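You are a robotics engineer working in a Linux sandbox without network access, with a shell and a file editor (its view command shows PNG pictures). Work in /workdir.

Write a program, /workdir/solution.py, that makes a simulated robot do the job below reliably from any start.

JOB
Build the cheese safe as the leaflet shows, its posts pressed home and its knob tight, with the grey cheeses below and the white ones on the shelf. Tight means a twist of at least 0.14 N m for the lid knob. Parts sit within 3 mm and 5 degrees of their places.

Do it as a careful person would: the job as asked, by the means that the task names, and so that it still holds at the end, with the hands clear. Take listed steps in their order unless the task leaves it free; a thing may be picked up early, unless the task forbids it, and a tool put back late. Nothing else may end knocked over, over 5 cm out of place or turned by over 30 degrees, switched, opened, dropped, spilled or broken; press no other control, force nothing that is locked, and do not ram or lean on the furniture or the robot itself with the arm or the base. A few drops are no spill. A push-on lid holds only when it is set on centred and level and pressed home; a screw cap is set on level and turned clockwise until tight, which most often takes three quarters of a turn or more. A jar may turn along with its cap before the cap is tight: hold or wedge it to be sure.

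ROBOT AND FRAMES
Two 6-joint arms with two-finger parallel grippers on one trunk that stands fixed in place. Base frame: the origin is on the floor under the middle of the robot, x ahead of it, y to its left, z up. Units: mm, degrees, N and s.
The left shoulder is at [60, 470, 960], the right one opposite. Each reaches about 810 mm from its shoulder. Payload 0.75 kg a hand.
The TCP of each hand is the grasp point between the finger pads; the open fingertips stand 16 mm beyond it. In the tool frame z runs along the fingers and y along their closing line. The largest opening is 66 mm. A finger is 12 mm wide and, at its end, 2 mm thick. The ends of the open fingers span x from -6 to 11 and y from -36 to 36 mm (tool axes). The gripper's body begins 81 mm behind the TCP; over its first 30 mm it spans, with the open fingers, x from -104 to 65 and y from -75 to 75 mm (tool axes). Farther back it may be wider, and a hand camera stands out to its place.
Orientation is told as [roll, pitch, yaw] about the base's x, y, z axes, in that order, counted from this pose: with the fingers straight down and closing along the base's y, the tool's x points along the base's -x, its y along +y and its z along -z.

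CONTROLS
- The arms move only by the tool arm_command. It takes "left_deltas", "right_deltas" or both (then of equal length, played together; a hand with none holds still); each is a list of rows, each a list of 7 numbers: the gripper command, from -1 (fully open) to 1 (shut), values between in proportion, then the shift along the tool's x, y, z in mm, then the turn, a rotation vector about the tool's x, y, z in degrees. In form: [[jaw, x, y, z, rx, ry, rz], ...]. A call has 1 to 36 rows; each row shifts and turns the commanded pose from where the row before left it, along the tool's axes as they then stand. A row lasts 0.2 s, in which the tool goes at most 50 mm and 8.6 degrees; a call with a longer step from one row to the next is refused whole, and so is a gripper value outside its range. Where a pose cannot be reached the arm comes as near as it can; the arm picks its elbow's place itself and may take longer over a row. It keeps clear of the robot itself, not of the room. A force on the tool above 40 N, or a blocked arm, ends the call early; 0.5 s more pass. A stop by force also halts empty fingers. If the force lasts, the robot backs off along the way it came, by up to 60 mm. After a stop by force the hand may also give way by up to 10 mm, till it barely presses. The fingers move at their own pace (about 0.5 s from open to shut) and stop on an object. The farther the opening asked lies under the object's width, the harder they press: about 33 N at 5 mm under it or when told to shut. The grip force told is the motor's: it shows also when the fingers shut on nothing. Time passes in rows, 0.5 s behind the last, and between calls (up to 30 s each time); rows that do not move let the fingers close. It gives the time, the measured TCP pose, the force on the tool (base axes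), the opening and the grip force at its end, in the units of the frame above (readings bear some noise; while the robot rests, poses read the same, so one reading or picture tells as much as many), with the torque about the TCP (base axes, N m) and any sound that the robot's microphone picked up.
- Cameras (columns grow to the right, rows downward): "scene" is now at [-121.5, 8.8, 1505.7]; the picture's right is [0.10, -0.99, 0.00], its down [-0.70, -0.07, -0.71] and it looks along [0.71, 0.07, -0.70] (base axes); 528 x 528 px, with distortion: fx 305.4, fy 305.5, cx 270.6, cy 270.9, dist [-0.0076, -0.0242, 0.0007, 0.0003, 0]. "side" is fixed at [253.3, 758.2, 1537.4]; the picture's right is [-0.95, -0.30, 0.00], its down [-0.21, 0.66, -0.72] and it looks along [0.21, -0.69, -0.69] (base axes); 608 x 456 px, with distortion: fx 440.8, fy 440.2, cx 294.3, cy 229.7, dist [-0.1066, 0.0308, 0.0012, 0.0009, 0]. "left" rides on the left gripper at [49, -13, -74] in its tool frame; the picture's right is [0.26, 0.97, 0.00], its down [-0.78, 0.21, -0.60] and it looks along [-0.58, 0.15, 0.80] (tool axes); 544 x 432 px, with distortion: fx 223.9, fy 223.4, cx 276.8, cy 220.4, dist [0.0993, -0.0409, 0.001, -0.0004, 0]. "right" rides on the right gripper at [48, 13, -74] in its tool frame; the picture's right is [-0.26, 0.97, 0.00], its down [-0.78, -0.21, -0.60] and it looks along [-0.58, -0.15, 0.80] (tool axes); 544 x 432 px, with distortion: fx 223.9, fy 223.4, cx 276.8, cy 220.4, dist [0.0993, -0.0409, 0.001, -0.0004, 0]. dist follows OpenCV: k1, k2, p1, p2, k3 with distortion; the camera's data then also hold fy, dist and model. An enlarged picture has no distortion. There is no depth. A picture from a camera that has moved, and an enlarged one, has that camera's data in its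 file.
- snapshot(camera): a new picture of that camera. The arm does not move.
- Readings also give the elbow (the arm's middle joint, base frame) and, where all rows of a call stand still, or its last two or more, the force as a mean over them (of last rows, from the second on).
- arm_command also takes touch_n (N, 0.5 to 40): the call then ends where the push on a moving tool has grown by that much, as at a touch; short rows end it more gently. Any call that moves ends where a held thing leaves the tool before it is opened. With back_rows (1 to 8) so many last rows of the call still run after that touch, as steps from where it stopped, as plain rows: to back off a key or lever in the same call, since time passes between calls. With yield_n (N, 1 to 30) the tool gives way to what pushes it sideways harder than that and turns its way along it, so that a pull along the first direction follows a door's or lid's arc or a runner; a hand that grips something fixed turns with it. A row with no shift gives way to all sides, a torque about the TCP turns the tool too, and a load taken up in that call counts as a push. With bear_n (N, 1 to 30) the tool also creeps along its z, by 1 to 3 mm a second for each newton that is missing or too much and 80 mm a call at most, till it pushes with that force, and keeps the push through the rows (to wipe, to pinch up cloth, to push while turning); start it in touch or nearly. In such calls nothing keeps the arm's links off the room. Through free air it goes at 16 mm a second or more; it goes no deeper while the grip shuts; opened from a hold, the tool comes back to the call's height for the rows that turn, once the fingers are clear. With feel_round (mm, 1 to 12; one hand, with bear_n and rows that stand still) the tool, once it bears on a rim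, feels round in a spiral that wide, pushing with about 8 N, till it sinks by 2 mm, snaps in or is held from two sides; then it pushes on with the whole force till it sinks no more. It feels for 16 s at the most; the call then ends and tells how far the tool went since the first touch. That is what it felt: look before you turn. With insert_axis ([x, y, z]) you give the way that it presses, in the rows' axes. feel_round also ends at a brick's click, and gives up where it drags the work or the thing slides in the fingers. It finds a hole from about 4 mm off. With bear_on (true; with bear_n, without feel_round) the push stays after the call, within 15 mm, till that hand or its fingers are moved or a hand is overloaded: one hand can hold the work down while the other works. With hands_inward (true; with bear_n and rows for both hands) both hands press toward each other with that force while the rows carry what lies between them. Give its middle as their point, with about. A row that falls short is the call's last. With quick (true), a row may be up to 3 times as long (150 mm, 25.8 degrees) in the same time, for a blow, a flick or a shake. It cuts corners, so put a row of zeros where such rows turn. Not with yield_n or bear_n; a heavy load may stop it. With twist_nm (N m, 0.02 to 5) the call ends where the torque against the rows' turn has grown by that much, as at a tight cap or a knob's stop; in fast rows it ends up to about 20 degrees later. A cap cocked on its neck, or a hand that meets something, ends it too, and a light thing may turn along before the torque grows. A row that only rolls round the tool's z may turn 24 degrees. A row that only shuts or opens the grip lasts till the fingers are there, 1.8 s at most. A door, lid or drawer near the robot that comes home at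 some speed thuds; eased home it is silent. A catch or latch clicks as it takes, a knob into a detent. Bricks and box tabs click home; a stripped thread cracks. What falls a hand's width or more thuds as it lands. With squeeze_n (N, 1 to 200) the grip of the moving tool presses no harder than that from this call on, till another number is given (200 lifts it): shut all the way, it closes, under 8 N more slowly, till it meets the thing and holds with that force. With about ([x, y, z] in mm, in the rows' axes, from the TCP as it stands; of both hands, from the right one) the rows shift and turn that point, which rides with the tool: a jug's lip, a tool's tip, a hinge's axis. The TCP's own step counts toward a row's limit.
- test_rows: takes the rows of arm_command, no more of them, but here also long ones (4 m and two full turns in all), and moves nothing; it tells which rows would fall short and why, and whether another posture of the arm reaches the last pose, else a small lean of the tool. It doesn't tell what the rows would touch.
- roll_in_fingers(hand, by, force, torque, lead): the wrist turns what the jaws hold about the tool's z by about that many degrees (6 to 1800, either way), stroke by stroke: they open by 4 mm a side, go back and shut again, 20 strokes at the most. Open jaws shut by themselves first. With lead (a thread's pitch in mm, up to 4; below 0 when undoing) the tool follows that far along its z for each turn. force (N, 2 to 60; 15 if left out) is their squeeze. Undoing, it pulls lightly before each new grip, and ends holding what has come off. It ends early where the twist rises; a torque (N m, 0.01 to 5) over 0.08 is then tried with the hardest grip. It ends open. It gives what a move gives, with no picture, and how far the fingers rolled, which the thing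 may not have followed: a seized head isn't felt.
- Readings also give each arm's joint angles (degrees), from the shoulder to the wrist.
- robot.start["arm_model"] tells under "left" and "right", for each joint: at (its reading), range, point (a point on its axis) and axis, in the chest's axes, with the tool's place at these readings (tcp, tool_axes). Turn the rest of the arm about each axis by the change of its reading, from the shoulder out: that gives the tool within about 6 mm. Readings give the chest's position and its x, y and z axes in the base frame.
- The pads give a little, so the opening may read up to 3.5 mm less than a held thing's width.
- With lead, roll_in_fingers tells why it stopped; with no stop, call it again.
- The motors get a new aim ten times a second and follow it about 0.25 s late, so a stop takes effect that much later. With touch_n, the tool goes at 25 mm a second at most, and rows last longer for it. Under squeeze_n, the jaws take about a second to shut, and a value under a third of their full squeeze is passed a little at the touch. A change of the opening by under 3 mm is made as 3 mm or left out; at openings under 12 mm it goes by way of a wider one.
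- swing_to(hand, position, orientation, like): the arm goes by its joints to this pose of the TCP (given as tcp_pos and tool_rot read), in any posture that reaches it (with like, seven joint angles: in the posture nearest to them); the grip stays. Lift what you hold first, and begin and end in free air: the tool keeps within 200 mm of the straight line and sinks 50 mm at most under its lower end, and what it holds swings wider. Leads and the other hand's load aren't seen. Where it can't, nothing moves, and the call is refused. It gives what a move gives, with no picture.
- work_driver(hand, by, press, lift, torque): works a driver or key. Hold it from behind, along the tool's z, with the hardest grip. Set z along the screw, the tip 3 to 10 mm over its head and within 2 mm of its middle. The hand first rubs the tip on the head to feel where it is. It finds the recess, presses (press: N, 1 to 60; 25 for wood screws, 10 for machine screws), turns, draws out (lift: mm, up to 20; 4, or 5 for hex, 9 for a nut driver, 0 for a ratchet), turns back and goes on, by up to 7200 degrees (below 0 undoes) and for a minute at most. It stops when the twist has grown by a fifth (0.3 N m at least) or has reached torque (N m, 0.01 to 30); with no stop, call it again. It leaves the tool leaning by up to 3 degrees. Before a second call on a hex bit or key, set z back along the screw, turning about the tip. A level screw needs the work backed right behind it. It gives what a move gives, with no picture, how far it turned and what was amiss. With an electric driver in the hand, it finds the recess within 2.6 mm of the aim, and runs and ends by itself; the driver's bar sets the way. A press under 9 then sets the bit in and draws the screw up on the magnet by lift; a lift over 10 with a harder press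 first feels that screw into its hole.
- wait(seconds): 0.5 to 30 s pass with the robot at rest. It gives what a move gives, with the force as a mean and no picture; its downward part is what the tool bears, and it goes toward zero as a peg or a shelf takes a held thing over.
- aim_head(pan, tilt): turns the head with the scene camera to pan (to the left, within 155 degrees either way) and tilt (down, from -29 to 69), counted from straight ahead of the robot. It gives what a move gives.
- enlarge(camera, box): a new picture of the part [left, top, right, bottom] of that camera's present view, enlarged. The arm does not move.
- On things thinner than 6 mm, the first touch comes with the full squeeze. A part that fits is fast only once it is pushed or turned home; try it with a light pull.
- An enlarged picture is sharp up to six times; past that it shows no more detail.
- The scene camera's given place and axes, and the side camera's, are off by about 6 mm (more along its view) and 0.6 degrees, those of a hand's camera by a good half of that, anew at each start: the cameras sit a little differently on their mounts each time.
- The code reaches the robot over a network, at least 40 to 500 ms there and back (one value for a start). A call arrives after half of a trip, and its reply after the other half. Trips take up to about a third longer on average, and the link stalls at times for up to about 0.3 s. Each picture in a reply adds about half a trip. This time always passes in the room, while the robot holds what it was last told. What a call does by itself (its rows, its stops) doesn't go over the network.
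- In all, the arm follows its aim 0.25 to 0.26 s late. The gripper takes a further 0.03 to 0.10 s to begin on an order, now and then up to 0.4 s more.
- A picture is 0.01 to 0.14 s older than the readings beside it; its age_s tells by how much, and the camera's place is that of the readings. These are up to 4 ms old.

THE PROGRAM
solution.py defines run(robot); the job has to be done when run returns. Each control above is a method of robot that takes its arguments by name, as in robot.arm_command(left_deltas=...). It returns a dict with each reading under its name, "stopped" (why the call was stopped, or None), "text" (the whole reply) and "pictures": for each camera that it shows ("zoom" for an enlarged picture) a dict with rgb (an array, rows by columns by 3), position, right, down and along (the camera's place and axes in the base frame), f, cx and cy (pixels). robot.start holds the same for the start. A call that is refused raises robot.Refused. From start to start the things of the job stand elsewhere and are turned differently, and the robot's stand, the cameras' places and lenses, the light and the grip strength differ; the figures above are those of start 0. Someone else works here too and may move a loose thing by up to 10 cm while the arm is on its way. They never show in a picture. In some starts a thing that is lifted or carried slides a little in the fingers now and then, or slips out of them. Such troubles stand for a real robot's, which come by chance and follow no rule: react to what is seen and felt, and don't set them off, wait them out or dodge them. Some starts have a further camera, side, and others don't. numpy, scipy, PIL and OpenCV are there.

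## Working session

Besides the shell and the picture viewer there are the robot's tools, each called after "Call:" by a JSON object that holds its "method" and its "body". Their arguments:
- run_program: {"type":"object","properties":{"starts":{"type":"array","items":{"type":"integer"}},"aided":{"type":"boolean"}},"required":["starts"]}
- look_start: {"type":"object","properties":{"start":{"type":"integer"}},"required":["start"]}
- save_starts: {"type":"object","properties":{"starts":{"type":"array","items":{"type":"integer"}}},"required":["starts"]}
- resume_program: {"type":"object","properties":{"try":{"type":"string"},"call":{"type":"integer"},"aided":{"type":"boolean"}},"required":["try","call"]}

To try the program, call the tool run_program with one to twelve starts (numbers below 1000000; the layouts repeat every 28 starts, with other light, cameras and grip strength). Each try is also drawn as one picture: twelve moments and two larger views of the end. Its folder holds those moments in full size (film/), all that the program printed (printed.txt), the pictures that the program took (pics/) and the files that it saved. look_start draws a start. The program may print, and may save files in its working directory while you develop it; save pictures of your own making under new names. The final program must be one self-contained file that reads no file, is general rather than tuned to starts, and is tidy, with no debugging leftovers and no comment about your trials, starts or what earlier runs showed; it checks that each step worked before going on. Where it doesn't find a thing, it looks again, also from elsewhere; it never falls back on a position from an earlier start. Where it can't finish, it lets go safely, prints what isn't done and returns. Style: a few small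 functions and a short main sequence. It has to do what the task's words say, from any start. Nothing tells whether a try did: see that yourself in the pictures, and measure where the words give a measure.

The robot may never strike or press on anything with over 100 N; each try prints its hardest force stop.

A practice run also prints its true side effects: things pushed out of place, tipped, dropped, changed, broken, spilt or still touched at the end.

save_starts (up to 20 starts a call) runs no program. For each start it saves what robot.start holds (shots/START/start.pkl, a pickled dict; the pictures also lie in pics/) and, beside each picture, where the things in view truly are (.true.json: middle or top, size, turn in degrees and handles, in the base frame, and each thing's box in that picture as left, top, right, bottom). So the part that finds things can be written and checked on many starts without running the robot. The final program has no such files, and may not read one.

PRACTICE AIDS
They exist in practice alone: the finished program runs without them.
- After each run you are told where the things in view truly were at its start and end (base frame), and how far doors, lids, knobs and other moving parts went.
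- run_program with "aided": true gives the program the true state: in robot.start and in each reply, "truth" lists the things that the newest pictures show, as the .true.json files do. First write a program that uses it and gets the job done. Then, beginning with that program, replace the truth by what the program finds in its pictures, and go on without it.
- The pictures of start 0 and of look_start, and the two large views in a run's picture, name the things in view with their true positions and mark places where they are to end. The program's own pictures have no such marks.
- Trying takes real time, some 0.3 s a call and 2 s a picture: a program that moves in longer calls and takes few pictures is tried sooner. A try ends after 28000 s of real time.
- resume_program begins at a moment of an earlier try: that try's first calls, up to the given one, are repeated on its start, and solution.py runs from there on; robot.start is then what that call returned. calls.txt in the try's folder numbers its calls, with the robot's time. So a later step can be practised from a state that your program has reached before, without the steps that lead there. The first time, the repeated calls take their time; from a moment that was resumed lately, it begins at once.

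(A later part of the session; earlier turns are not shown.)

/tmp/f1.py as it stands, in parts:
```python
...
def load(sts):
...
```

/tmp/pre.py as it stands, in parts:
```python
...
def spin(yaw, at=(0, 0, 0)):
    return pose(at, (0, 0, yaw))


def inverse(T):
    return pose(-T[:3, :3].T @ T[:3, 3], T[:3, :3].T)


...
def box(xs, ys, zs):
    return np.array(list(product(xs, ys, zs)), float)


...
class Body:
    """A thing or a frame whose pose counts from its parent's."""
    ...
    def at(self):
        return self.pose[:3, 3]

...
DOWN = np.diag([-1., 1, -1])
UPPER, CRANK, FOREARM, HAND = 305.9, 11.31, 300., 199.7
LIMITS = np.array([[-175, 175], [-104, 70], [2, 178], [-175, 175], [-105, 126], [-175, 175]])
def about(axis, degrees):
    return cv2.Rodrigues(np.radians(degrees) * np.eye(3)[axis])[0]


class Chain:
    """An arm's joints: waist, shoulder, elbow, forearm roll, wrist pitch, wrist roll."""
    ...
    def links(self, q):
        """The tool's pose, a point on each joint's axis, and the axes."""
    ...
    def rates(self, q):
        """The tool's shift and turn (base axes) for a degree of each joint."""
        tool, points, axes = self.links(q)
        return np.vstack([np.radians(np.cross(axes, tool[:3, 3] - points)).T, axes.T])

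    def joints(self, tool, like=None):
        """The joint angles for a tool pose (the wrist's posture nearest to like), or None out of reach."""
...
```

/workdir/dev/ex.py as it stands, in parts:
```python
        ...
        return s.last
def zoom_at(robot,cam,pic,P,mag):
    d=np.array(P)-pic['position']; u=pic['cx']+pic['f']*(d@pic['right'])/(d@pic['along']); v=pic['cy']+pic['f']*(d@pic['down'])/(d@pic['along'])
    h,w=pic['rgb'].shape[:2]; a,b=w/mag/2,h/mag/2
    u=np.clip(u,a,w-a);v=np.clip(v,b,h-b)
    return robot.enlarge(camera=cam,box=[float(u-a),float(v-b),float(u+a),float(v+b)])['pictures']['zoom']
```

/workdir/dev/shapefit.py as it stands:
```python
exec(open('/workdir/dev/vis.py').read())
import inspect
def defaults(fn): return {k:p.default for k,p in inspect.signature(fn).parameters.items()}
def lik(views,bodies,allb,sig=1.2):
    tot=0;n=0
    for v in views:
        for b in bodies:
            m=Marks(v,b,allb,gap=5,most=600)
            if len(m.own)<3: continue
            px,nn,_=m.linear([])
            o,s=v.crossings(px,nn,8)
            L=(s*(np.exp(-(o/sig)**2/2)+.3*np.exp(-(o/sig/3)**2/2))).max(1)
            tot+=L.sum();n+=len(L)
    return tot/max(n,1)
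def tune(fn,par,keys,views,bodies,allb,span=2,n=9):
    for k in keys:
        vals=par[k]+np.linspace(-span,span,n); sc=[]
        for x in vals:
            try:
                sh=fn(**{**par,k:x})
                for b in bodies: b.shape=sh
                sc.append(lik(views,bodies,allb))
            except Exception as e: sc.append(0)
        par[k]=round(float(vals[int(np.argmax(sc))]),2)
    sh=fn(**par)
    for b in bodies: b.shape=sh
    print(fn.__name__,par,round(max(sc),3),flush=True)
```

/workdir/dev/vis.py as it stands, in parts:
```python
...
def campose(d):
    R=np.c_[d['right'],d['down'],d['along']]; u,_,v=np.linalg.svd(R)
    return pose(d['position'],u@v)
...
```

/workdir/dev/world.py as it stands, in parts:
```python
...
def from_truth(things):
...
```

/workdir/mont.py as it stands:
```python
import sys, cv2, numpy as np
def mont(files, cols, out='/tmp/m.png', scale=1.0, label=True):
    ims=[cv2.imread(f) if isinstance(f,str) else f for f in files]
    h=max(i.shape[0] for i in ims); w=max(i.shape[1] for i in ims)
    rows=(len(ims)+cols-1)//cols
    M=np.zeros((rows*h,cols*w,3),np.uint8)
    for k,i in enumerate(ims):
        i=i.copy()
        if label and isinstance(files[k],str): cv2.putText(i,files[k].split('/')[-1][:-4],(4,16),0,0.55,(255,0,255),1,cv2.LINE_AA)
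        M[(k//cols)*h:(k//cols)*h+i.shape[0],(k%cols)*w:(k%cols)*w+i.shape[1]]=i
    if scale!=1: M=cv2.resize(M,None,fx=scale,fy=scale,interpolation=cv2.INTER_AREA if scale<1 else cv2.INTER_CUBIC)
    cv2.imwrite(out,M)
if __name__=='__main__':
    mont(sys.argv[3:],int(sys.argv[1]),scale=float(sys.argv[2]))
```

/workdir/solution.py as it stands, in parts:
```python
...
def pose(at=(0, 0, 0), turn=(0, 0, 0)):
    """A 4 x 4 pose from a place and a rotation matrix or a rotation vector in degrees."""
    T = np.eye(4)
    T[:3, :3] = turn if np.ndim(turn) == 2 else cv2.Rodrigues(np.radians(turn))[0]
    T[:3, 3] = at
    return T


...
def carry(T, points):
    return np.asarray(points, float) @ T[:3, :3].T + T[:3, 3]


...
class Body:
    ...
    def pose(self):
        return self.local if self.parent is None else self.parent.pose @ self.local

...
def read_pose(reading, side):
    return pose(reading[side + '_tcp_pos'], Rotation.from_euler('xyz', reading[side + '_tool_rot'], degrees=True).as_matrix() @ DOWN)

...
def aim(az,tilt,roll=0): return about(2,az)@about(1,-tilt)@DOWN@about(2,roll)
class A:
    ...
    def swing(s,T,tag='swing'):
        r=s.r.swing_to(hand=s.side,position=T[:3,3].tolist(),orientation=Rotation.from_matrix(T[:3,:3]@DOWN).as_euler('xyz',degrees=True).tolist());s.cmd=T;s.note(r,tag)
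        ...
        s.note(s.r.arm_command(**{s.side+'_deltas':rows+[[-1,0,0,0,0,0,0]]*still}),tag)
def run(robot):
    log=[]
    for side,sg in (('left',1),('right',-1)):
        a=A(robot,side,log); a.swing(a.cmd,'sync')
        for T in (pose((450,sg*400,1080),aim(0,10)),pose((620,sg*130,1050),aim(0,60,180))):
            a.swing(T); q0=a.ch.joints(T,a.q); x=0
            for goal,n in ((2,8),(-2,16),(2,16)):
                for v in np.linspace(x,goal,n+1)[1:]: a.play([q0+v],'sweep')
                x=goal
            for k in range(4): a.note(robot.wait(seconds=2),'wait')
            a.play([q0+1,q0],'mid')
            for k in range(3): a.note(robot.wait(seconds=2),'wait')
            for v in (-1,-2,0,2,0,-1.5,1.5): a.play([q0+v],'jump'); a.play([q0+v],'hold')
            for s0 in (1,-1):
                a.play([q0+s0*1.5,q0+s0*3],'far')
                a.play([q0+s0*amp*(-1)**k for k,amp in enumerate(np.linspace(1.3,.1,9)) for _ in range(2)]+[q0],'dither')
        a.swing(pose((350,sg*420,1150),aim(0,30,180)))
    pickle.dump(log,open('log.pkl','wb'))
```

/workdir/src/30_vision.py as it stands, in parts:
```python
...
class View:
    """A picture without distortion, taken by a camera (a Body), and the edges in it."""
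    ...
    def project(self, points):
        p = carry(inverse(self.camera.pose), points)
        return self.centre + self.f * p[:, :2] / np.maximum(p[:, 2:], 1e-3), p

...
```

Call:
{"method": "run_program", "body": {"starts": [1], "aided": true}}

```text
start 1: the program ran to its end; ended at 309 s after 272 calls; force stops 0; side effects: none; picture: runs/010_start1/film.png
truly, at the start (base frame, mm): cheese safe base middle [560.0, 130.0, 805.0], turned -90.0 degrees; end panel middle [596.0, 350.0, 848.0], turned -90.0 degrees; long panel middle [665.0, 380.0, 848.0], turned -90.0 degrees; end panel middle [596.0, -90.0, 848.0], turned -90.0 degrees; long panel middle [665.0, -120.0, 848.0], turned -90.0 degrees; slatted shelf middle [475.0, 495.0, 805.0], turned 0.0 degrees; grey goat cheese middle [510.0, 300.0, 800.0], turned -90.0 degrees; grey goat cheese middle [387.0, 379.0, 800.0], turned 71.0 degrees; white goat cheese middle [411.0, 282.0, 800.0], turned -90.0 degrees; white goat cheese middle [510.0, 385.0, 800.0], turned -90.0 degrees; cheese safe lid middle [468.0, -165.0, 797.0], turned -90.0 degrees; corner post middle [405.0, 220.0, 857.0], turned 180.0 degrees; corner post middle [405.0, 160.0, 857.0], turned 180.0 degrees; corner post middle [405.0, 100.0, 857.0], turned 180.0 degrees; corner post middle [405.0, 40.0, 857.0], turned 180.0 degrees; lid knob middle [620.0, -292.0, 802.0], turned 72.0 degrees
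truly, at the end (base frame, mm): cheese safe base middle [560.0, 130.0, 805.0], turned -90.0 degrees; end panel middle [596.0, 350.0, 848.0], turned -90.0 degrees; long panel middle [665.0, 380.0, 848.0], turned -90.0 degrees; end panel middle [596.0, -90.0, 848.0], turned -90.0 degrees; long panel middle [665.0, -120.0, 848.0], turned -90.0 degrees; slatted shelf middle [475.0, 495.0, 805.0], turned 0.0 degrees; grey goat cheese middle [510.0, 300.0, 800.0], turned -90.0 degrees; grey goat cheese middle [387.0, 379.0, 800.0], turned 71.0 degrees; white goat cheese middle [411.0, 282.0, 800.0], turned -90.0 degrees; white goat cheese middle [510.0, 385.0, 800.0], turned -90.0 degrees; cheese safe lid middle [468.0, -165.0, 797.0], turned -90.0 degrees; corner post middle [405.0, 220.0, 857.0], turned 180.0 degrees; corner post middle [405.0, 160.0, 857.0], turned 180.0 degrees; corner post middle [405.0, 100.0, 857.0], turned 180.0 degrees; corner post middle [405.0, 40.0, 857.0], turned 180.0 degrees; lid knob middle [620.0, -292.0, 802.0], turned 72.0 degrees
```

```bash
cd /workdir && python3 -c "
import pickle,numpy as np
np.set_printoptions(precision=2,suppress=True,linewidth=200)
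L=pickle.load(open('runs/010_start1/log.pkl','rb'))
print(L[3]['text'][:900])
k=[i for i,l in enumerate(L) if l['tag']=='swing'][1]
q0=L[k]['qc'];print(q0)
for i,l in enumerate(L[k:k+67]):
  if l['tag']!='sweep' or i%2==0: print(l['tag'][:4],round(l['t'],1),round((l['qc']-q0)[0],2),l['q']-q0,l['F'])
"
```

```text
clock: 3.6
left_tcp_pos: [447.7, 397.7, 1066.3]
left_tool_rot: [0.1, -7.4, 0.1]
left_ft_force: [1.5, 0.0, -0.1]
left_torque: [0.01, -0.05, -0.01]
left_opening: 66.1
left_grasp_force: 0.1
left_joint angles: [11.4, 1.9, 0.0, 86.8, -1.5, 84.1, 11.5]
left_elbow: [128.0, 455.9, 1258.0]
right_tcp_pos: [346.0, -61.9, 1015.6]
right_tool_rot: [-1.1, 0.8, 0.4]
right_ft_force: [-0.6, -0.7, -1.2]
right_torque: [0.0, -0.05, -0.01]
right_opening: 66.1
right_grasp_force: 0.0
right_joint angles: [54.9, 30.7, 0.0, 54.0, 0.0, 96.6, 54.5]
right_elbow: [177.1, -302.9, 1188.1]
left joints allow a turn about the tool's z of: [180.0, -160.0]
chest position: [-0.1, 0.1, 960.1]
chest axes: [[1.0, 0.0, 0.0], [0.0, 1.0, 0.0], [0.0, 0.0, 1.0]]
head pan, tilt: [11.0, 40.6]
[  41.3    33.7    61.35  -52.36   46.2  -114.38]
swin 77.3 0.0 [-0.09  0.53  1.09  0.3   0.47  0.45] [-3.2, 2.4, -0.4]
swee 78.9 0.5 [0.24 0.91 1.04 0.52 0.48 0.71] [-0.8, 0.5, 0.9]
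swee 80.5 1.0 [0.71 1.43 1.26 1.1  1.17 0.86] [1.4, -0.7, 1.6]
swee 82.0 1.5 [1.13 2.07 1.55 1.59 1.41 1.37] [1.2, -1.3, 1.1]
swee 83.6 2.0 [1.61 2.53 2.33 2.04 1.7  2.25] [1.2, -0.8, 0.5]
swee 85.3 1.5 [1.62 2.51 1.97 2.14 1.63 1.17] [-0.6, -0.1, 0.8]
swee 86.9 1.0 [1.22 2.47 1.99 1.54 1.1  0.73] [-2.1, 0.7, -0.2]
swee 88.5 0.5 [0.86 2.42 1.16 1.13 0.84 0.14] [-1.0, 0.8, -0.1]
swee 90.1 0.0 [0.31 2.22 1.03 0.39 0.15 0.11] [-0.6, 0.3, -1.7]
swee 91.6 -0.5 [-0.05  1.77  0.17  0.08  0.05 -0.81] [0.5, -1.1, -1.5]
swee 93.3 -1.0 [-0.55  1.14 -0.01 -0.59 -0.58 -1.03] [-0.4, 0.6, -0.5]
swee 94.9 -1.5 [-1.23  0.6  -0.4  -1.21 -1.53 -1.56] [0.2, -1.1, -0.6]
swee 96.4 -2.0 [-1.67  0.25 -0.98 -1.84 -1.81 -2.1 ] [2.2, -1.2, -0.5]
swee 98.0 -1.5 [-1.69  0.15 -0.93 -1.78 -1.46 -1.35] [2.4, -1.5, 0.3]
swee 99.7 -1.0 [-1.45  0.16 -0.47 -0.8  -1.34 -1.05] [3.0, -3.1, 0.8]
swee 101.2 -0.5 [-0.91  0.16 -0.26 -0.32 -0.77 -0.48] [0.5, -0.3, 0.4]
swee 102.8 0.0 [-0.28  0.59  0.17  0.07 -0.05  0.14] [-0.6, 0.0, 0.9]
swee 104.5 0.5 [0.07 0.93 0.72 0.73 0.2  0.25] [0.2, -0.6, 1.3]
swee 106.0 1.0 [0.62 1.61 0.92 1.24 0.97 0.67] [0.3, 0.1, 0.8]
swee 107.6 1.5 [1.15 1.87 1.85 1.49 1.13 1.51] [0.8, -1.0, 1.2]
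swee 109.2 2.0 [1.77 2.36 2.59 1.75 1.8  2.65] [0.8, -0.2, 1.1]
wait 111.7 2.0 [1.73 2.34 2.74 1.96 1.68 2.5 ] [0.2, 0.6, 1.6]
wait 114.3 2.0 [1.77 2.39 2.8  1.85 1.66 2.6 ] [-0.8, -0.1, 0.5]
wait 116.9 2.0 [1.79 2.33 3.01 1.89 1.56 2.56] [-0.3, 1.1, 0.8]
wait 119.5 2.0 [1.81 2.4  2.95 1.96 1.69 2.52] [0.0, 0.1, 0.4]
mid 120.5 0.0 [ 0.02  2.25  0.99  0.72  0.38 -0.15] [-0.9, 0.5, -1.7]
wait 123.1 0.0 [ 0.02  2.19  0.84  0.5   0.38 -0.09] [1.0, -0.2, -2.1]
wait 125.7 0.0 [-0.01  2.11  0.8   0.54  0.29 -0.15] [1.2, -0.9, -1.4]
wait 128.3 0.0 [-0.02  2.06  0.7   0.55  0.32 -0.19] [0.8, -0.6, -0.4]
jump 129.1 -1.0 [-0.87  1.5  -0.21 -0.34 -0.55 -1.2 ] [0.1, 0.5, -1.4]
hold 129.9 -1.0 [-0.93  1.41 -0.12 -0.36 -0.73 -1.21] [0.3, -0.5, -1.2]
jump 130.7 -2.0 [-1.74  0.27 -0.75 -1.58 -1.86 -1.78] [-0.3, 0.1, -0.7]
hold 131.4 -2.0 [-1.71  0.25 -0.81 -1.72 -1.75 -1.71] [0.4, -0.1, -1.9]
jump 132.5 0.0 [-0.08  0.55  0.18 -0.05 -0.05  0.1 ] [0.4, 0.0, 0.7]
hold 133.3 0.0 [-0.08  0.68  0.09  0.2   0.21  0.05] [-0.7, 0.8, -0.2]
jump 134.3 2.0 [1.83 2.56 2.03 2.19 1.91 1.6 ] [0.5, 0.0, 0.9]
hold 135.1 2.0 [1.85 2.62 2.05 2.18 2.01 1.61] [1.1, -0.7, 0.7]
jump 136.2 0.0 [0.25 2.41 0.67 0.27 0.42 0.11] [0.8, -1.2, -1.4]
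hold 137.0 0.0 [0.26 2.2  0.76 0.27 0.15 0.06] [1.0, -1.1, -0.7]
jump 137.9 -1.5 [-1.54  0.58 -0.46 -0.7  -1.23 -2.  ] [0.0, -0.4, -1.2]
hold 138.7 -1.5 [-1.55  0.49 -0.36 -0.97 -1.54 -1.84] [1.6, -1.6, -0.7]
jump 139.7 1.5 [1.61 1.72 1.99 1.41 1.29 1.53] [0.5, -1.2, 0.7]
hold 140.5 1.5 [1.61 1.69 2.21 1.39 1.23 1.61] [0.2, 0.3, 1.0]
far 141.4 3.0 [2.91 3.33 3.16 2.96 3.08 3.11] [0.3, -0.6, 1.0]
dith 146.4 0.0 [-0.01  1.43  0.65  0.24 -0.08  0.06] [0.3, -0.1, -0.1]
far 147.4 -3.0 [-2.92 -0.4  -2.3  -2.53 -2.52 -2.67] [-0.3, 1.0, -0.4]
dith 152.4 0.0 [-0.16  1.31  0.41  0.62 -0.29 -0.49] [1.4, -1.4, 0.9]
```

```bash
cd /workdir && cat > dev/plot.py <<'EOF'
import numpy as np, cv2
COL=[(255,0,0),(0,0,255),(0,150,0),(0,140,255),(200,0,200),(0,0,0)]
def plot(series,title='',w=400,h=300,line=True):
    im=np.full((h,w,3),255,np.uint8)
    X=np.concatenate([np.asarray(s[0],float) for s in series]);Y=np.concatenate([np.asarray(s[1],float) for s in series])
    x0,x1,y0,y1=np.nanmin(X),np.nanmax(X),np.nanmin(Y),np.nanmax(Y)
    f=lambda x,y:(int(40+(x-x0)/(x1-x0+1e-9)*(w-50)),int(h-20-(y-y0)/(y1-y0+1e-9)*(h-40)))
    for v in np.linspace(y0,y1,5): cv2.line(im,f(x0,v),f(x1,v),(225,)*3);cv2.putText(im,'%.2g'%v if abs(v)<10 else '%.0f'%v,(0,f(x0,v)[1]+4),0,.35,(0,0,0))
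    for v in np.linspace(x0,x1,5): cv2.line(im,f(v,y0),f(v,y1),(225,)*3);cv2.putText(im,'%.2g'%v if abs(v)<10 else '%.0f'%v,(f(v,y0)[0]-10,h-5),0,.35,(0,0,0))
    for s,c in zip(series,COL*5):
        p=[f(x,y) for x,y in zip(*s) if np.isfinite(y)]
        for a in p: cv2.circle(im,a,2,c,-1)
        if line: cv2.polylines(im,[np.array(p)],False,c)
    cv2.putText(im,title,(45,13),0,.45,(0,0,0));return im
def grid(ims,cols,out='/tmp/m.png'):
    ims=list(ims);ims+=[ims[0]*0]*(-len(ims)%cols)
    cv2.imwrite(out,np.vstack([np.hstack(ims[i:i+cols]) for i in range(0,len(ims),cols)]))
EOF
python3 -c "
import pickle
exec(open('dev/plot.py').read())
L=pickle.load(open('runs/010_start1/log.pkl','rb'))
ks=[i for i,l in enumerate(L) if l['tag']=='swing']
ims=[]
for k in (ks[0],ks[1],ks[4]):
  S=L[k:k+41];q0=S[0]['qc']
  for j in range(6): ims.append(plot([([l['qc'][j]-q0[j] for l in S],[l[key][j]-l['qc'][j] for l in S]) for key in ('q','qr')],'j%d q=%.0f'%(j,q0[j]),270,260))
grid(ims,6)
"
```

```text
(no output)
```

View /tmp/m.png

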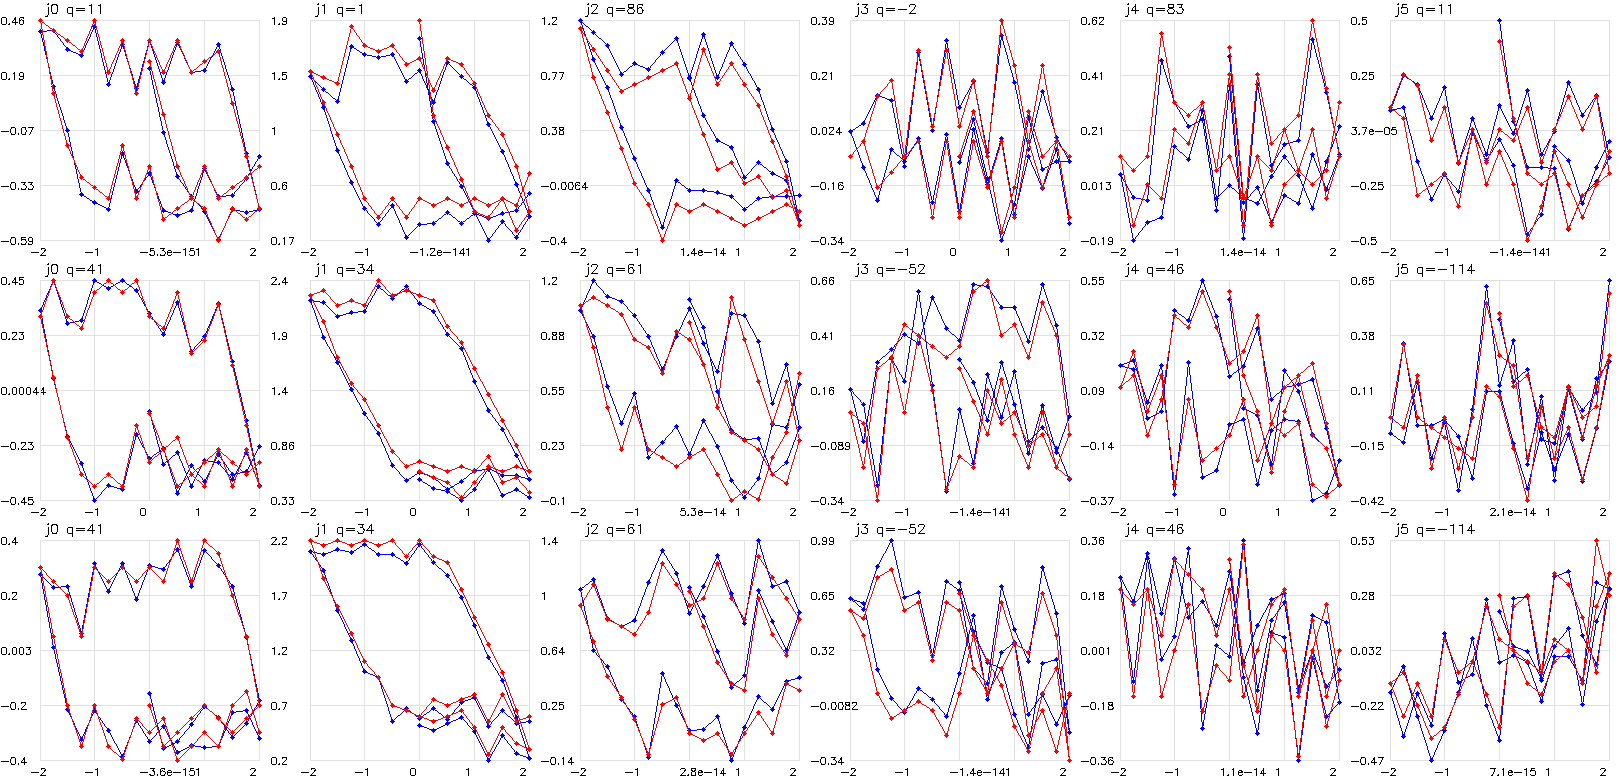

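```bash
cd /workdir && cat > /tmp/b1.py <<'EOF'
exec(open('dev/vis.py').read())
L=pickle.load(open('runs/010_start1/log.pkl','rb'))
ks=[i for i,l in enumerate(L) if l['tag']=='swing']
for k in (ks[1],ks[4]):
  ch=Chain((60,470 if L[k]['side']=='left' else -470,960))
  for l in L[k+40:k+63]:
    print(l['tag'][:4],l['t'],*[x.split(':')[1] for x in l['text'].split('\n') if x.startswith(l['side']+'_t') and 'torq' not in x],l['qr'])
  break
# play-model fit and cartesian residual
for k in (ks[0],ks[1],ks[3],ks[4]):
  S=L[k:k+41];ch=Chain((60,470 if L[k]['side']=='left' else -470,960))
  Q=np.array([l['q'] for l in S]);C=np.array([l['qc'] for l in S]);E=Q-C
  up=np.r_[7:9,33:41];dn=np.r_[17:25]
  R=np.vstack([E[up]-E[up].mean(0),E[dn]-E[dn].mean(0)])
  print('sag',(E[up].mean(0)+E[dn].mean(0))/2,'band',(E[dn].mean(0)-E[up].mean(0))/2,'sd',R.std(0),'cart',(R@ch.rates(Q[0]).T).std(0))
EOF
python3 /tmp/b1.py
```

```text
swee 109.2  [602.8, 119.7, 999.2]  [-1.3, 54.5, -179.8] [  43.    36.1   64.   -50.6   47.9 -111.8]
wait 111.7  [602.5, 119.8, 998.0]  [-1.3, 54.3, -179.9] [  43.    36.1   64.   -50.5   47.9 -111.8]
wait 114.3  [602.3, 119.5, 997.2]  [-1.4, 54.3, -180.0] [  43.1   36.2   64.1  -50.5   47.9 -111.8]
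wait 116.9  [601.7, 119.4, 996.4]  [-1.5, 54.2, 179.8] [  43.1   36.2   64.1  -50.4   47.9 -111.9]
wait 119.5  [601.6, 119.5, 995.8]  [-1.6, 54.1, 179.8] [  43.1   36.2   64.2  -50.4   47.8 -112. ]
mid 120.5  [619.1, 130.0, 1015.5]  [-3.5, 56.9, 177.3] [  41.3   36.    62.2  -51.6   46.6 -114.6]
wait 123.1  [619.6, 130.0, 1017.7]  [-3.5, 57.2, 177.3] [  41.3   36.    62.1  -51.8   46.5 -114.6]
wait 125.7  [619.8, 129.9, 1018.9]  [-3.3, 57.3, 177.4] [  41.3   35.9   62.   -51.8   46.5 -114.6]
wait 128.3  [620.0, 130.0, 1020.2]  [-3.2, 57.4, 177.5] [  41.3   35.9   62.   -51.9   46.5 -114.6]
jump 129.1  [627.9, 135.4, 1035.9]  [-3.7, 59.4, 176.6] [  40.4   35.2   61.2  -52.7   45.5 -115.6]
hold 129.9  [628.2, 135.7, 1036.6]  [-3.6, 59.5, 176.6] [  40.4   35.2   61.1  -52.7   45.5 -115.6]
jump 130.7  [634.7, 141.6, 1058.1]  [-3.5, 62.1, 176.2] [  39.6   34.    60.6  -54.1   44.3 -116.1]
hold 131.4  [634.7, 141.8, 1058.9]  [-3.6, 62.2, 176.2] [  39.6   34.    60.5  -54.1   44.3 -116.1]
jump 132.5  [620.9, 130.4, 1042.6]  [-0.8, 59.5, 179.4] [  41.2   34.3   61.4  -52.5   46.1 -114.2]
hold 133.3  [620.7, 130.7, 1041.0]  [-0.8, 59.2, 179.6] [  41.2   34.4   61.5  -52.3   46.3 -114.2]
jump 134.3  [603.0, 117.8, 1000.0]  [-1.9, 54.4, 179.2] [  43.1   36.4   63.3  -50.2   48.2 -112.8]
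hold 135.1  [602.8, 118.0, 999.0]  [-2.1, 54.3, 179.1] [  43.1   36.4   63.3  -50.2   48.2 -112.8]
jump 136.2  [619.0, 127.7, 1016.9]  [-3.6, 57.3, 177.1] [  41.6   36.1   62.   -52.2   46.6 -114.2]
hold 137.0  [618.8, 127.0, 1018.9]  [-3.3, 57.5, 177.1] [  41.5   36.    62.   -52.1   46.3 -114.3]
jump 137.9  [632.1, 140.8, 1049.8]  [-3.7, 60.8, 176.3] [  39.8   34.3   60.9  -53.2   44.9 -116.3]
hold 138.7  [632.4, 140.4, 1051.0]  [-3.6, 61.1, 176.2] [  39.8   34.3   60.9  -53.4   44.7 -116.2]
jump 139.7  [605.5, 119.1, 1011.8]  [-1.4, 55.8, 179.2] [  42.9   35.5   63.3  -51.    47.5 -112.8]
hold 140.5  [605.1, 119.3, 1010.6]  [-1.5, 55.7, 179.1] [  42.9   35.5   63.4  -51.    47.5 -112.8]
sag [-0.04  0.93  0.43 -0.    0.1  -0.07] band [0.34 0.57 0.52 0.11 0.05 0.14] sd [0.1  0.12 0.1  0.11 0.14 0.13] cart [0.31 0.39 0.66 0.13 0.18 0.09]
sag [0.03 1.37 0.6  0.15 0.04 0.04] band [ 0.35  0.87  0.38  0.17  0.22 -0.07] sd [0.07 0.1  0.18 0.17 0.16 0.23] cart [0.45 0.35 0.82 0.1  0.1  0.1 ]
sag [ 0.04  0.9   0.41  0.02  0.21 -0.05] band [0.29 0.65 0.26 0.09 0.17 0.17] sd [0.12 0.11 0.14 0.11 0.15 0.18] cart [0.43 0.5  0.48 0.08 0.16 0.1 ]
sag [-0.03  1.31  0.68  0.4   0.08 -0.07] band [ 0.26  0.77  0.37  0.27  0.1  -0.13] sd [0.07 0.13 0.24 0.21 0.14 0.17] cart [0.67 0.41 0.79 0.11 0.13 0.12]
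```

```bash
cd /workdir
python3 - <<'EOF'
s=open('solution.py').read()
s=s[:s.index('def run(robot)')]+'''
def zoom_at(robot,cam,pic,P,mag):
    d=np.array(P)-pic['position']; u=pic['cx']+pic['f']*(d@pic['right'])/(d@pic['along']); v=pic['cy']+pic['f']*(d@pic['down'])/(d@pic['along'])
    h,w=pic['rgb'].shape[:2]; a,b=w/mag/2,h/mag/2
    u=np.clip(u,a,w-a);v=np.clip(v,b,h-b)
    return robot.enlarge(camera=cam,box=[float(u-a),float(v-b),float(u+a),float(v+b)])['pictures']['zoom']
def run(robot):
    log=[];out=[]
    a=A(robot,'left',log);b=A(robot,'right',log)
    b.swing(pose((300,-420,1150),aim(0,0)))
    robot.aim_head(pan=15,tilt=10); pic=robot.snapshot(camera='scene')['pictures']['scene']
    for roll,jaw in ((0,-1),(90,-1),(-90,-1),(45,-1),(0,1),(90,1)):
        a.swing(pose((400,60,1400),aim(-80,90,roll)))
        r=robot.arm_command(left_deltas=[[jaw,0,0,0,0,0,0]]*4)
        T=read_pose(r,'left'); out.append((T,r['left_opening'],np.delete(r['left_joint angles'],2),zoom_at(robot,'scene',pic,carry(T,(0,0,-110)),2.6)))
    pickle.dump(out,open('log.pkl','wb'))
'''
open('solution.py','w').write(s)
EOF
```

```text
(no output)
```

Call:
{"method": "run_program", "body": {"starts": [0], "aided": true}}

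```text
start 0: the program ran to its end; ended at 25 s after 21 calls; force stops 0; side effects: none; picture: runs/011_start0/film.png
truly, at the start (base frame, mm): cheese safe base middle [560.0, 80.0, 805.0], turned -90.0 degrees; end panel middle [596.0, 300.0, 848.0], turned -90.0 degrees; long panel middle [665.0, 330.0, 848.0], turned -90.0 degrees; end panel middle [596.0, -140.0, 848.0], turned -90.0 degrees; long panel middle [665.0, -170.0, 848.0], turned -90.0 degrees; slatted shelf middle [475.0, 445.0, 805.0], turned 0.0 degrees; grey goat cheese middle [538.0, 254.0, 800.0], turned -178.0 degrees; grey goat cheese middle [422.0, 335.0, 800.0], turned -90.0 degrees; white goat cheese middle [414.0, 222.0, 800.0], turned 175.0 degrees; white goat cheese middle [510.0, 335.0, 800.0], turned -90.0 degrees; cheese safe lid middle [454.0, -175.0, 797.0], turned -95.0 degrees; corner post middle [405.0, 170.0, 857.0], turned 180.0 degrees; corner post middle [405.0, 110.0, 857.0], turned 180.0 degrees; corner post middle [405.0, 50.0, 857.0], turned 180.0 degrees; corner post middle [405.0, -10.0, 857.0], turned 180.0 degrees; lid knob middle [597.0, -270.0, 802.0], turned 153.0 degrees
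truly, at the end (base frame, mm): cheese safe base middle [560.0, 80.0, 805.0], turned -90.0 degrees; end panel middle [596.0, 300.0, 848.0], turned -90.0 degrees; long panel middle [665.0, 330.0, 848.0], turned -90.0 degrees; end panel middle [596.0, -140.0, 848.0], turned -90.0 degrees; long panel middle [665.0, -170.0, 848.0], turned -90.0 degrees; slatted shelf middle [475.0, 445.0, 805.0], turned 0.0 degrees; grey goat cheese middle [538.0, 254.0, 800.0], turned -178.0 degrees; grey goat cheese middle [422.0, 335.0, 800.0], turned -90.0 degrees; white goat cheese middle [414.0, 222.0, 800.0], turned 175.0 degrees; white goat cheese middle [510.0, 335.0, 800.0], turned -90.0 degrees; cheese safe lid middle [454.0, -175.0, 797.0], turned -95.0 degrees; corner post middle [405.0, 170.0, 857.0], turned 180.0 degrees; corner post middle [405.0, 110.0, 857.0], turned 180.0 degrees; corner post middle [405.0, 50.0, 857.0], turned 180.0 degrees; corner post middle [405.0, -10.0, 857.0], turned 180.0 degrees; lid knob middle [597.0, -270.0, 802.0], turned 153.0 degrees
```

```bash
cd /workdir && cat > /tmp/g1.py <<'EOF'
exec(open('dev/world.py').read())
ims=[]
for T,op,q,p in pickle.load(open('runs/011_start0/log.pkl','rb')):
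    v=View(p,Body('c',None,campose(p)));im=(255*(p['rgb'][...,::-1]/255.)**.5).astype(np.uint8).copy()
    e=carry(inverse(T),v.camera.at);k=0 if abs(e[1])>abs(e[0]) else 1
    for z in range(-250,1,50):
        for s in range(-100,101,25):
            P=np.zeros(3);P[k]=s;P[2]=z;u=v.project(carry(T,[P]))[0][0].round().astype(int);cv2.circle(im,tuple(u),2,(0,0,255) if s<=0 else (0,200,0),-1)
    cv2.putText(im,'xy'[k]+str(e.round()),(5,15),0,.5,(255,0,255));ims.append(im)
cv2.imwrite('/tmp/m.png',np.vstack([np.hstack(ims[:3]),np.hstack(ims[3:])]))
EOF
python3 /tmp/g1.py
```

```text
(no output)
```

View /tmp/m.png

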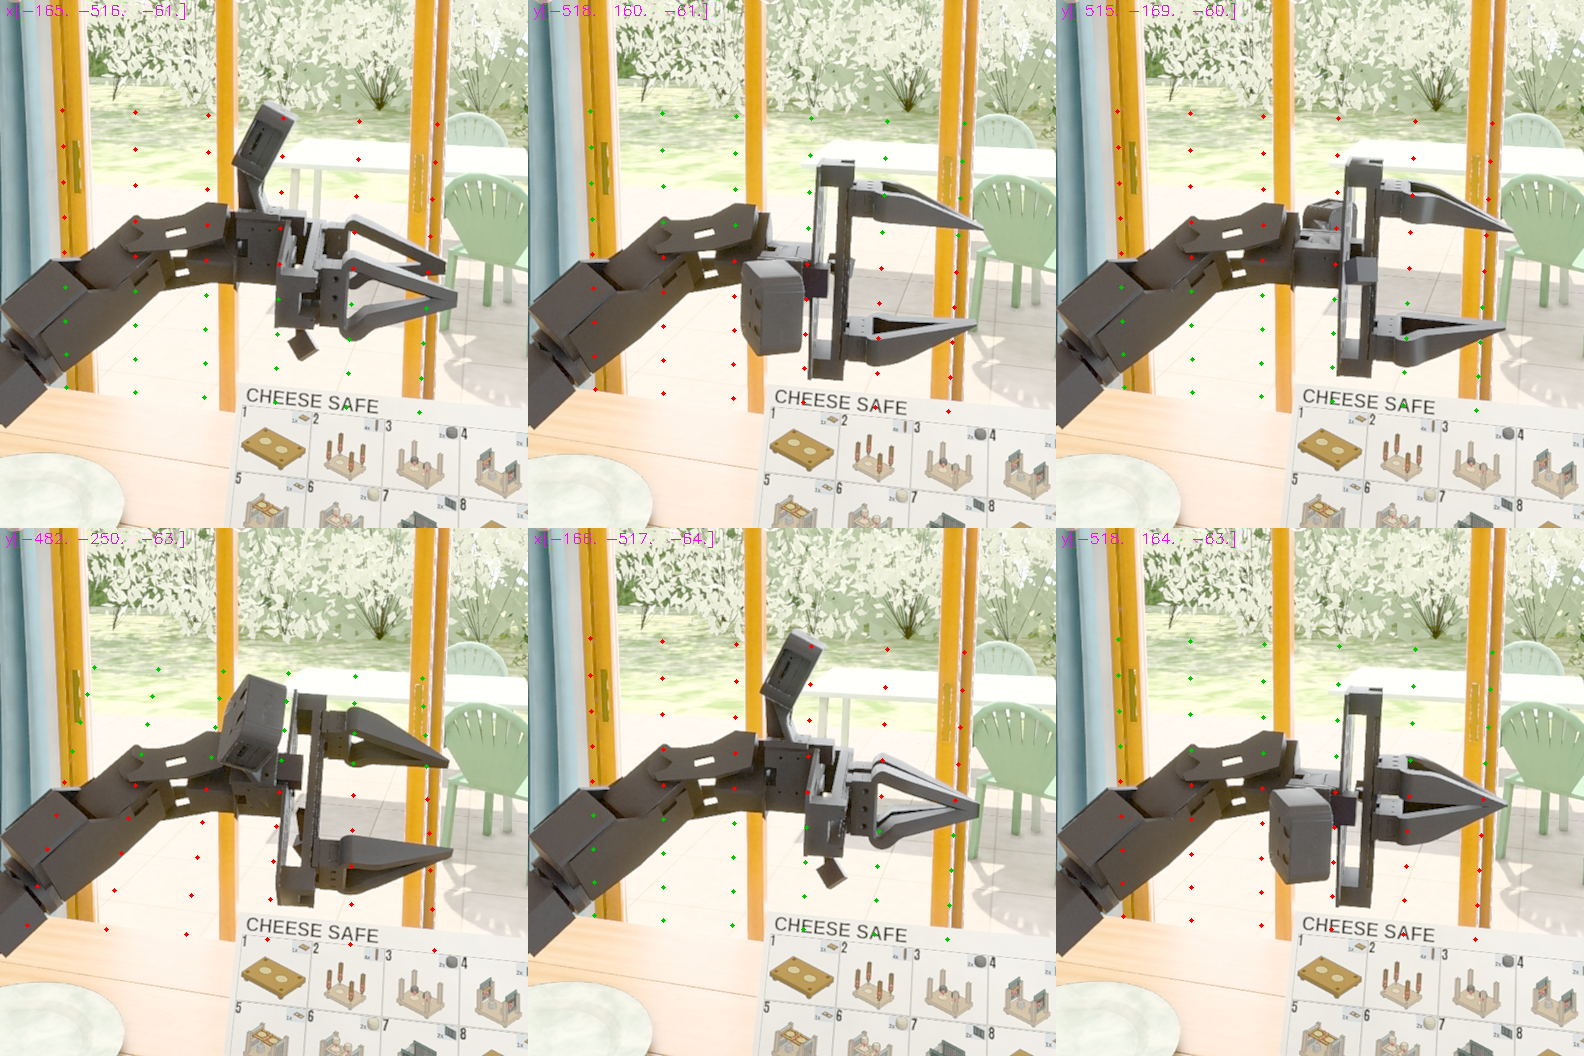

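```bash
cd /workdir
cat > /tmp/p1.py <<'EOF'
exec(open('dev/world.py').read())
def solid(xs,ys,zs,r=0): return (np.mean([xs,ys,zs],1),np.diff([xs,ys,zs])[:,0]/2-(r,r,0),r)
SOL=dict(base=[solid((-85,85),(-115,115),(-42,0))],post=[solid((-12,12),(-12,12),(0,128))],end=[solid((-3,3),(-58,58),(0,128)),solid((-12,0),(-45,45),(54,64))],long=[solid((-3,3),(-88,88),(0,128))],
 rack=[solid((-14,14),(-40,40),(0,20))],stand=[solid((-16,16),(-110,110),(0,17))],shelf=[solid((-90,90),(-50,50),(0,8)),solid((-9,9),(-9,9),(0,42),9)],lid=[solid((-85,85),(-115,115),(0,16))],
 grey=[solid((-24.5,24.5),(-24.5,24.5),(0,32),24.5)],knob=[solid((-17,17),(-17,17),(0,36),17)],mat=[solid((350,1000),(-900,900),(700,784))])
SOL['white']=SOL['grey']
def lattice(c,gap=12):
    c=c.reshape(2,2,2,3);n=[int(np.linalg.norm(np.diff(c,axis=k),axis=-1).max()/gap)+2 for k in range(3)]
    u=box(*[np.linspace(0,1,k) for k in n]);u=u[((u==0)|(u==1)).any(1)];w=np.stack([1-u,u],2)
    return np.einsum('ni,nj,nk,ijkd->nd',w[:,0],w[:,1],w[:,2],c)
def taper(a,b): return np.stack([box(*a).reshape(2,2,3),box(*b).reshape(2,2,3)],2).reshape(8,3)
FING=[taper(((-2,8.1),(0,1.5),(15.7,)),((-22,19),(5.8,26),(-40,))),taper(((-22,19),(5.8,26),(-40,)),((-28,30),(6,28),(-56,))),box((-26,28),(6,24),(-81,-56))]
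BODY=[box((-28,28),(-75,75),(-104,-80)),box((44,66),(-23,23),(-95,-72)),taper(((-104,-60),(-31,31),(-96,)),((-100,-56),(-31,31),(-132,))),box((-58,28),(-21,21),(-136,-104))]
FP=np.vstack([lattice(b,10) for b in FING]);BP=np.vstack([lattice(b,14) for b in BODY])
def hand_points(op):
    f=FP+(0,op/2,0);return np.vstack([f,f*(1,-1,1),BP])
class Room:
    def __init__(s,bodies):
        S=[(inverse(b.pose@pose(c)),h,r) for b in bodies for c,h,r in SOL[b.name]]
        s.T=np.array([x[0] for x in S]);s.h=np.array([x[1] for x in S]);s.r=np.array([x[2] for x in S])
    def gaps(s,p,k=slice(None)):
        d=np.abs(p@s.T[k,:3,:3].transpose(0,2,1)+s.T[k,None,:3,3])-s.h[k,None]
        a=np.hypot(np.maximum(d[...,0],0),np.maximum(d[...,1],0))-s.r[k,None]
        return np.hypot(np.maximum(a,0),np.maximum(d[...,2],0))
    def clear(s,T,op,elbow):
        P=hand_points(op);w=carry(T,(0,0,-200));arm=np.vstack([np.linspace(carry(T,(0,0,-150)),w,3),np.linspace(w,elbow,8)])
        k=s.gaps(carry(T,[(0,0,-70)]))[:,0]<150
        g=s.gaps(carry(T,P),k).min(0,initial=99)
        return min((g*np.interp(P[:,2],(-40,10),(1,2.5))).min(),s.gaps(arm).min()-36)
CH=dict(L=Chain((60,470,960)),R=Chain((60,-470,960)))
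def aim(az,tilt,roll=0): return about(2,az)@about(1,-tilt)@DOWN@about(2,roll)
def reach(ch,T):
    q=ch.joints(T)
    if q is None: return None,-1,0
    far=606-np.linalg.norm(carry(T,(0,0,-HAND))-ch.shoulder)
    lim=min((q-LIMITS[:,0]).min(),(LIMITS[:,1]-q).min(),q[4]-8)
    return q,far,lim
def rate(ch,room,T,op,up):
    q,far,lim=reach(ch,T)
    if q is None or lim<2: return None
    q2,far2,lim2=reach(ch,pose((0,0,up))@T)
    if q2 is None or lim2<2 or abs(q2-q).max()>90: return None
    c=room.clear(T,op,ch.links(q)[1][2])
    if c<=1: return None
    far=min(far,far2);lim=min(lim,lim2)
    return dict(cost=(10/c)**2+(12/far)**2+(6/lim)**2,c=c,far=far,lim=lim,q=q)
def best(B,body,target,grips,op,up0,up1,sym,arms='LR',only=None):
    room=Room(B);old=body.local;body.local=target;room2=Room(B);body.local=old;out=[]
    for a in arms:
      for tag,G in grips:
        pk=[(r,y) for y in sym if (r:=rate(CH[a],room,old@spin(y)@G,op,up0))] if only!='place' else [(dict(cost=0,c=99,far=99,lim=99,q=None),0)]
        if not pk: continue
        pl=[(r,y) for y in sym if (r:=rate(CH[a],room2,target@spin(y)@G,op,up1))] if only!='pick' else [(dict(cost=0,c=99,far=99,lim=99,q=None),0)]
        for (r,y) in pk:
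            for (s,z) in pl:
                if only or abs(r['q']-s['q']).max()<170: out.append((r['cost']+s['cost'],a,tag,y,z,r,s))
    if not out: return 'NONE'
    c,a,tag,y,z,r,s=min(out,key=lambda o:o[0])
    return '%.1f %s %s az%d>%d c%.0f/%.0f f%.0f/%.0f'%(c,a,tag,y,z,min(r['c'],99),min(s['c'],99),r['far'],s['far'])
def G(at,az,tilt,roll,depth=6): return pose(at,aim(az,tilt,roll))@pose((-2,0,-depth))
TILT=range(0,91,10)
def world(st):
    th=json.load(open(f'shots/{st}/pics/000_scene.true.json'))['things']
    for cam in ('side','left','right'):
        try:
            for t in json.load(open(f'shots/{st}/pics/000_{cam}.true.json'))['things']:
                if all(t['centre']!=u['centre'] for u in th): th.append(t)
        except FileNotFoundError: pass
    return from_truth([{**t,'tilt':0} if 'goat' in t['name'] else t for t in th])+[Body('mat')]
def study(st,shift,late=False):
    B=world(st);by=lambda n:sorted([b for b in B if b.name==n],key=lambda b:-b.at[1]);base=by('base')[0];print('start',st,'y0',base.at[1],shift)
    def do(tag,b,loc,*a,**k):
        T=base.pose@loc;r=best(B,b,T,*a,**k)
        if r=='NONE' or float(r.split()[0])>6: r+='   PICK '+best(B,b,T,*a,only='pick',**k)+' PLACE '+best(B,b,T,*a,only='place',**k)
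        print('  ',tag,r);b.local=T
    P=by('post')
    for b,(x,y) in zip([P[0],P[3],P[1],P[2]],((65,95),(65,-95),(-65,95),(-65,-95))):
        if late: b.local=base.pose@pose((x,y,0));continue
        do('post',b,pose((x,y,0)),[((t,r,h),G((0,0,h),0,t,r)) for t in TILT for r in (0,180) for h in (110,)],44,35,35,range(0,360,90))
    old=base.pose;base.local=pose((*shift[:2],0))@base.local@spin(shift[2])
    for b in P: b.local=base.pose@inverse(old)@b.local
    cg=[((t,r),G((0,0,17),0,t,r)) for t in range(20,70,8) for r in (0,180)]
    for b,y in zip(by('grey'),(-45,45)): do('grey',b,pose((0,y,0)),cg,64,40,30,range(-180,180,10))
    for b,s in zip(by('end'),(1,-1)): do('end',b,spin(90*s,(0,95*s,0)),[((t,r,y,az),G((0,y,119),az,t,r)) for t in TILT for r in (0,180) for y in (-40,-20,0,20,40) for az in (90,-90)],24,35,135,[0])
    do('shelf',by('shelf')[0],spin(90,(0,0,64)),[((t,r,az),G((0,0,31),az,t,r)) for t in range(20,80,10) for r in (0,180) for az in range(0,180,10)],36,20,75,[0,180])
    for b,y in zip(by('white'),(-45,45)): do('white',b,pose((0,y,69)),cg,64,40,30,range(-180,180,10))
    Ls=by('long')
    if base.at[1]<0: Ls=Ls[::-1]
    for b,x in zip(Ls,(65,-65)):
        b.local=b.local@pose(turn=(0,-5,0))
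        do('long',b,pose((x,0,0)),[((t,r,y),G((0,y,119),90,t,r)) for t in TILT for r in (0,180) for y in (-70,-50,-25,0,25,50)],24,25,135,[0,180])
    do('lid',by('lid')[0],pose((0,0,122)),[((t,r,az),pose((0,0,19),aim(az,t,r))@pose((-3+5*np.cos(np.radians(r))*-1,0,-15.7))) for t in range(20,70,10) for r in (0,180) for az in range(0,180,10)],24,20,20,[0,180])
    do('knob',by('knob')[0],pose((0,0,138)),[((t,r),G((0,0,26),0,t,r)) for t in range(20,70,8) for r in (0,180)],50,30,25,range(-180,180,10))
if __name__=='__main__':
    ys={}
    for st in range(28): ys.setdefault([b for b in world(st) if b.name=='base'][0].at[1],[]).append(st)
    print(ys,len(hand_points(20)))
    for y in (-70,30,130): study(ys[y][0],(0,0,0))
EOF
time python3 /tmp/p1.py
```

```text
{np.float64(80.0): [0, 12, 14], np.float64(130.0): [1, 18, 19], np.float64(30.0): [2, 3, 4, 5, 7, 8, 9, 10, 11, 13, 15, 17, 20, 21, 23, 24, 25, 26, 27], np.float64(-20.0): [6, 16], np.float64(-70.0): [22]} 1022
start 22 y0 -70.0 (0, 0, 0)
   post 0.9 L (80, 0, 110) az180>0 c22/24 f133/30
   post 0.4 R (60, 180, 110) az270>0 c24/24 f227/102
   post 0.4 L (70, 0, 110) az90>270 c24/24 f133/96
   post 0.4 R (70, 0, 110) az180>0 c24/24 f201/208
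   grey 6.4 R (52, 0) az40>-40 c16/7 f38/11   PICK 0.3 L (60, 180) az-10>0 c20/99 f297/99 PLACE 5.4 R (52, 0) az0>-40 c99/7 f99/11
   grey NONE   PICK 0.5 L (36, 180) az-80>0 c16/99 f108/99 PLACE 0.9 R (36, 0) az0>60 c99/12 f99/43
   end 4.3 L (60, 180, 20, -90) az0>0 c11/6 f53/25
   end 0.7 R (40, 0, 0, 90) az0>0 c21/19 f54/52
   shelf NONE   PICK 0.2 L (50, 0, 30) az0>0 c23/99 f229/99 PLACE 0.5 R (40, 0, 110) az0>180 c99/16 f99/52
   white NONE   PICK 0.4 L (36, 180) az-80>0 c17/99 f146/99 PLACE 92.0 R (20, 0) az0>80 c99/1 f99/13
   white 3.4 R (36, 0) az50>60 c14/6 f47/29
   long NONE   PICK 1.4 R (50, 180, 0) az0>0 c15/99 f15/99 PLACE NONE
   long 47.2 L (50, 0, -50) az180>180 c18/6 f8/2   PICK 1.3 L (60, 180, -70) az180>0 c22/99 f15/99 PLACE 0.4 R (40, 0, -25) az0>0 c99/19 f99/34
   lid 3.6 R (50, 180, 70) az180>0 c8/8 f292/72
   knob 0.6 R (52, 0) az50>70 c21/21 f192/64
start 2 y0 30.0 (0, 0, 0)
   post 0.4 L (60, 180, 110) az90>0 c24/24 f211/76
   post 0.6 R (80, 0, 110) az180>0 c22/24 f171/60
   post 0.4 L (70, 0, 110) az90>270 c24/24 f194/138
   post 0.4 R (70, 0, 110) az270>90 c24/24 f159/115
   grey 1.8 L (36, 0) az-90>-60 c14/14 f235/18
   grey NONE   PICK 0.4 L (28, 180) az-90>0 c16/99 f132/99 PLACE 24.3 R (44, 0) az0>50 c99/3 f99/4
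   end 0.8 L (40, 0, 0, -90) az0>0 c21/19 f49/29
   end 2.0 R (50, 0, 0, 90) az0>0 c17/10 f48/17
   shelf 0.9 L (40, 0, 70) az0>180 c23/16 f185/26
   white 2.2 L (52, 0) az-70>-70 c15/8 f208/39
   white NONE   PICK 0.3 L (60, 180) az-10>0 c19/99 f298/99 PLACE NONE
   long NONE   PICK 1.2 L (50, 180, -50) az180>0 c18/99 f14/99 PLACE NONE
   long 4.6 R (50, 180, -25) az0>0 c15/8 f11/13
   lid 3.9 R (60, 180, 10) az0>0 c8/8 f318/25
   knob 0.7 R (52, 0) az50>40 c21/21 f166/29
start 1 y0 130.0 (0, 0, 0)
   post 0.4 L (80, 180, 110) az180>0 c22/23 f318/167
   post 0.7 L (80, 0, 110) az180>0 c22/24 f152/37
   post 0.4 L (70, 180, 110) az90>270 c24/24 f238/161
   post 0.4 L (70, 0, 110) az180>0 c24/24 f201/101
   grey 0.9 L (44, 180) az-60>-90 c18/17 f347/48
   grey 4.0 L (28, 0) az-50>60 c12/10 f200/9
   end 0.6 L (30, 0, 0, -90) az0>0 c22/22 f51/50
   end 11.4 R (70, 180, -40, 90) az0>0 c11/5 f50/5   PICK 0.5 R (50, 180, -40, 90) az0>0 c22/99 f33/99 PLACE 3.0 L (80, 180, 0, 90) az0>0 c99/6 f99/57
   shelf 0.5 L (30, 0, 70) az0>180 c23/23 f215/55
   white 2.1 L (52, 0) az-60>-70 c15/8 f231/91
   white 6.3 L (20, 0) az50>50 c14/7 f209/6   PICK 0.3 L (52, 180) az-40>0 c20/99 f363/99 PLACE 5.8 L (20, 0) az0>50 c99/7 f99/6
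   long NONE   PICK 1.5 L (40, 180, 25) az180>0 c18/99 f12/99 PLACE NONE
   long NONE   PICK 3.8 R (60, 180, -70) az0>0 c22/99 f8/99 PLACE 0.3 L (30, 180, -25) az0>180 c99/22 f99/39
   lid 15.0 L (50, 180, 120) az180>180 c6/6 f14/114   PICK 1.8 R (60, 180, 0) az0>0 c8/99 f226/99 PLACE 1.8 L (60, 180, 10) az0>0 c99/8 f99/98
   knob NONE   PICK 0.3 R (44, 180) az-20>0 c21/99 f124/99 PLACE 0.3 L (60, 180) az0>0 c99/21 f99/113
real	0m11.942s
user	0m12.020s
sys	0m0.089s
```

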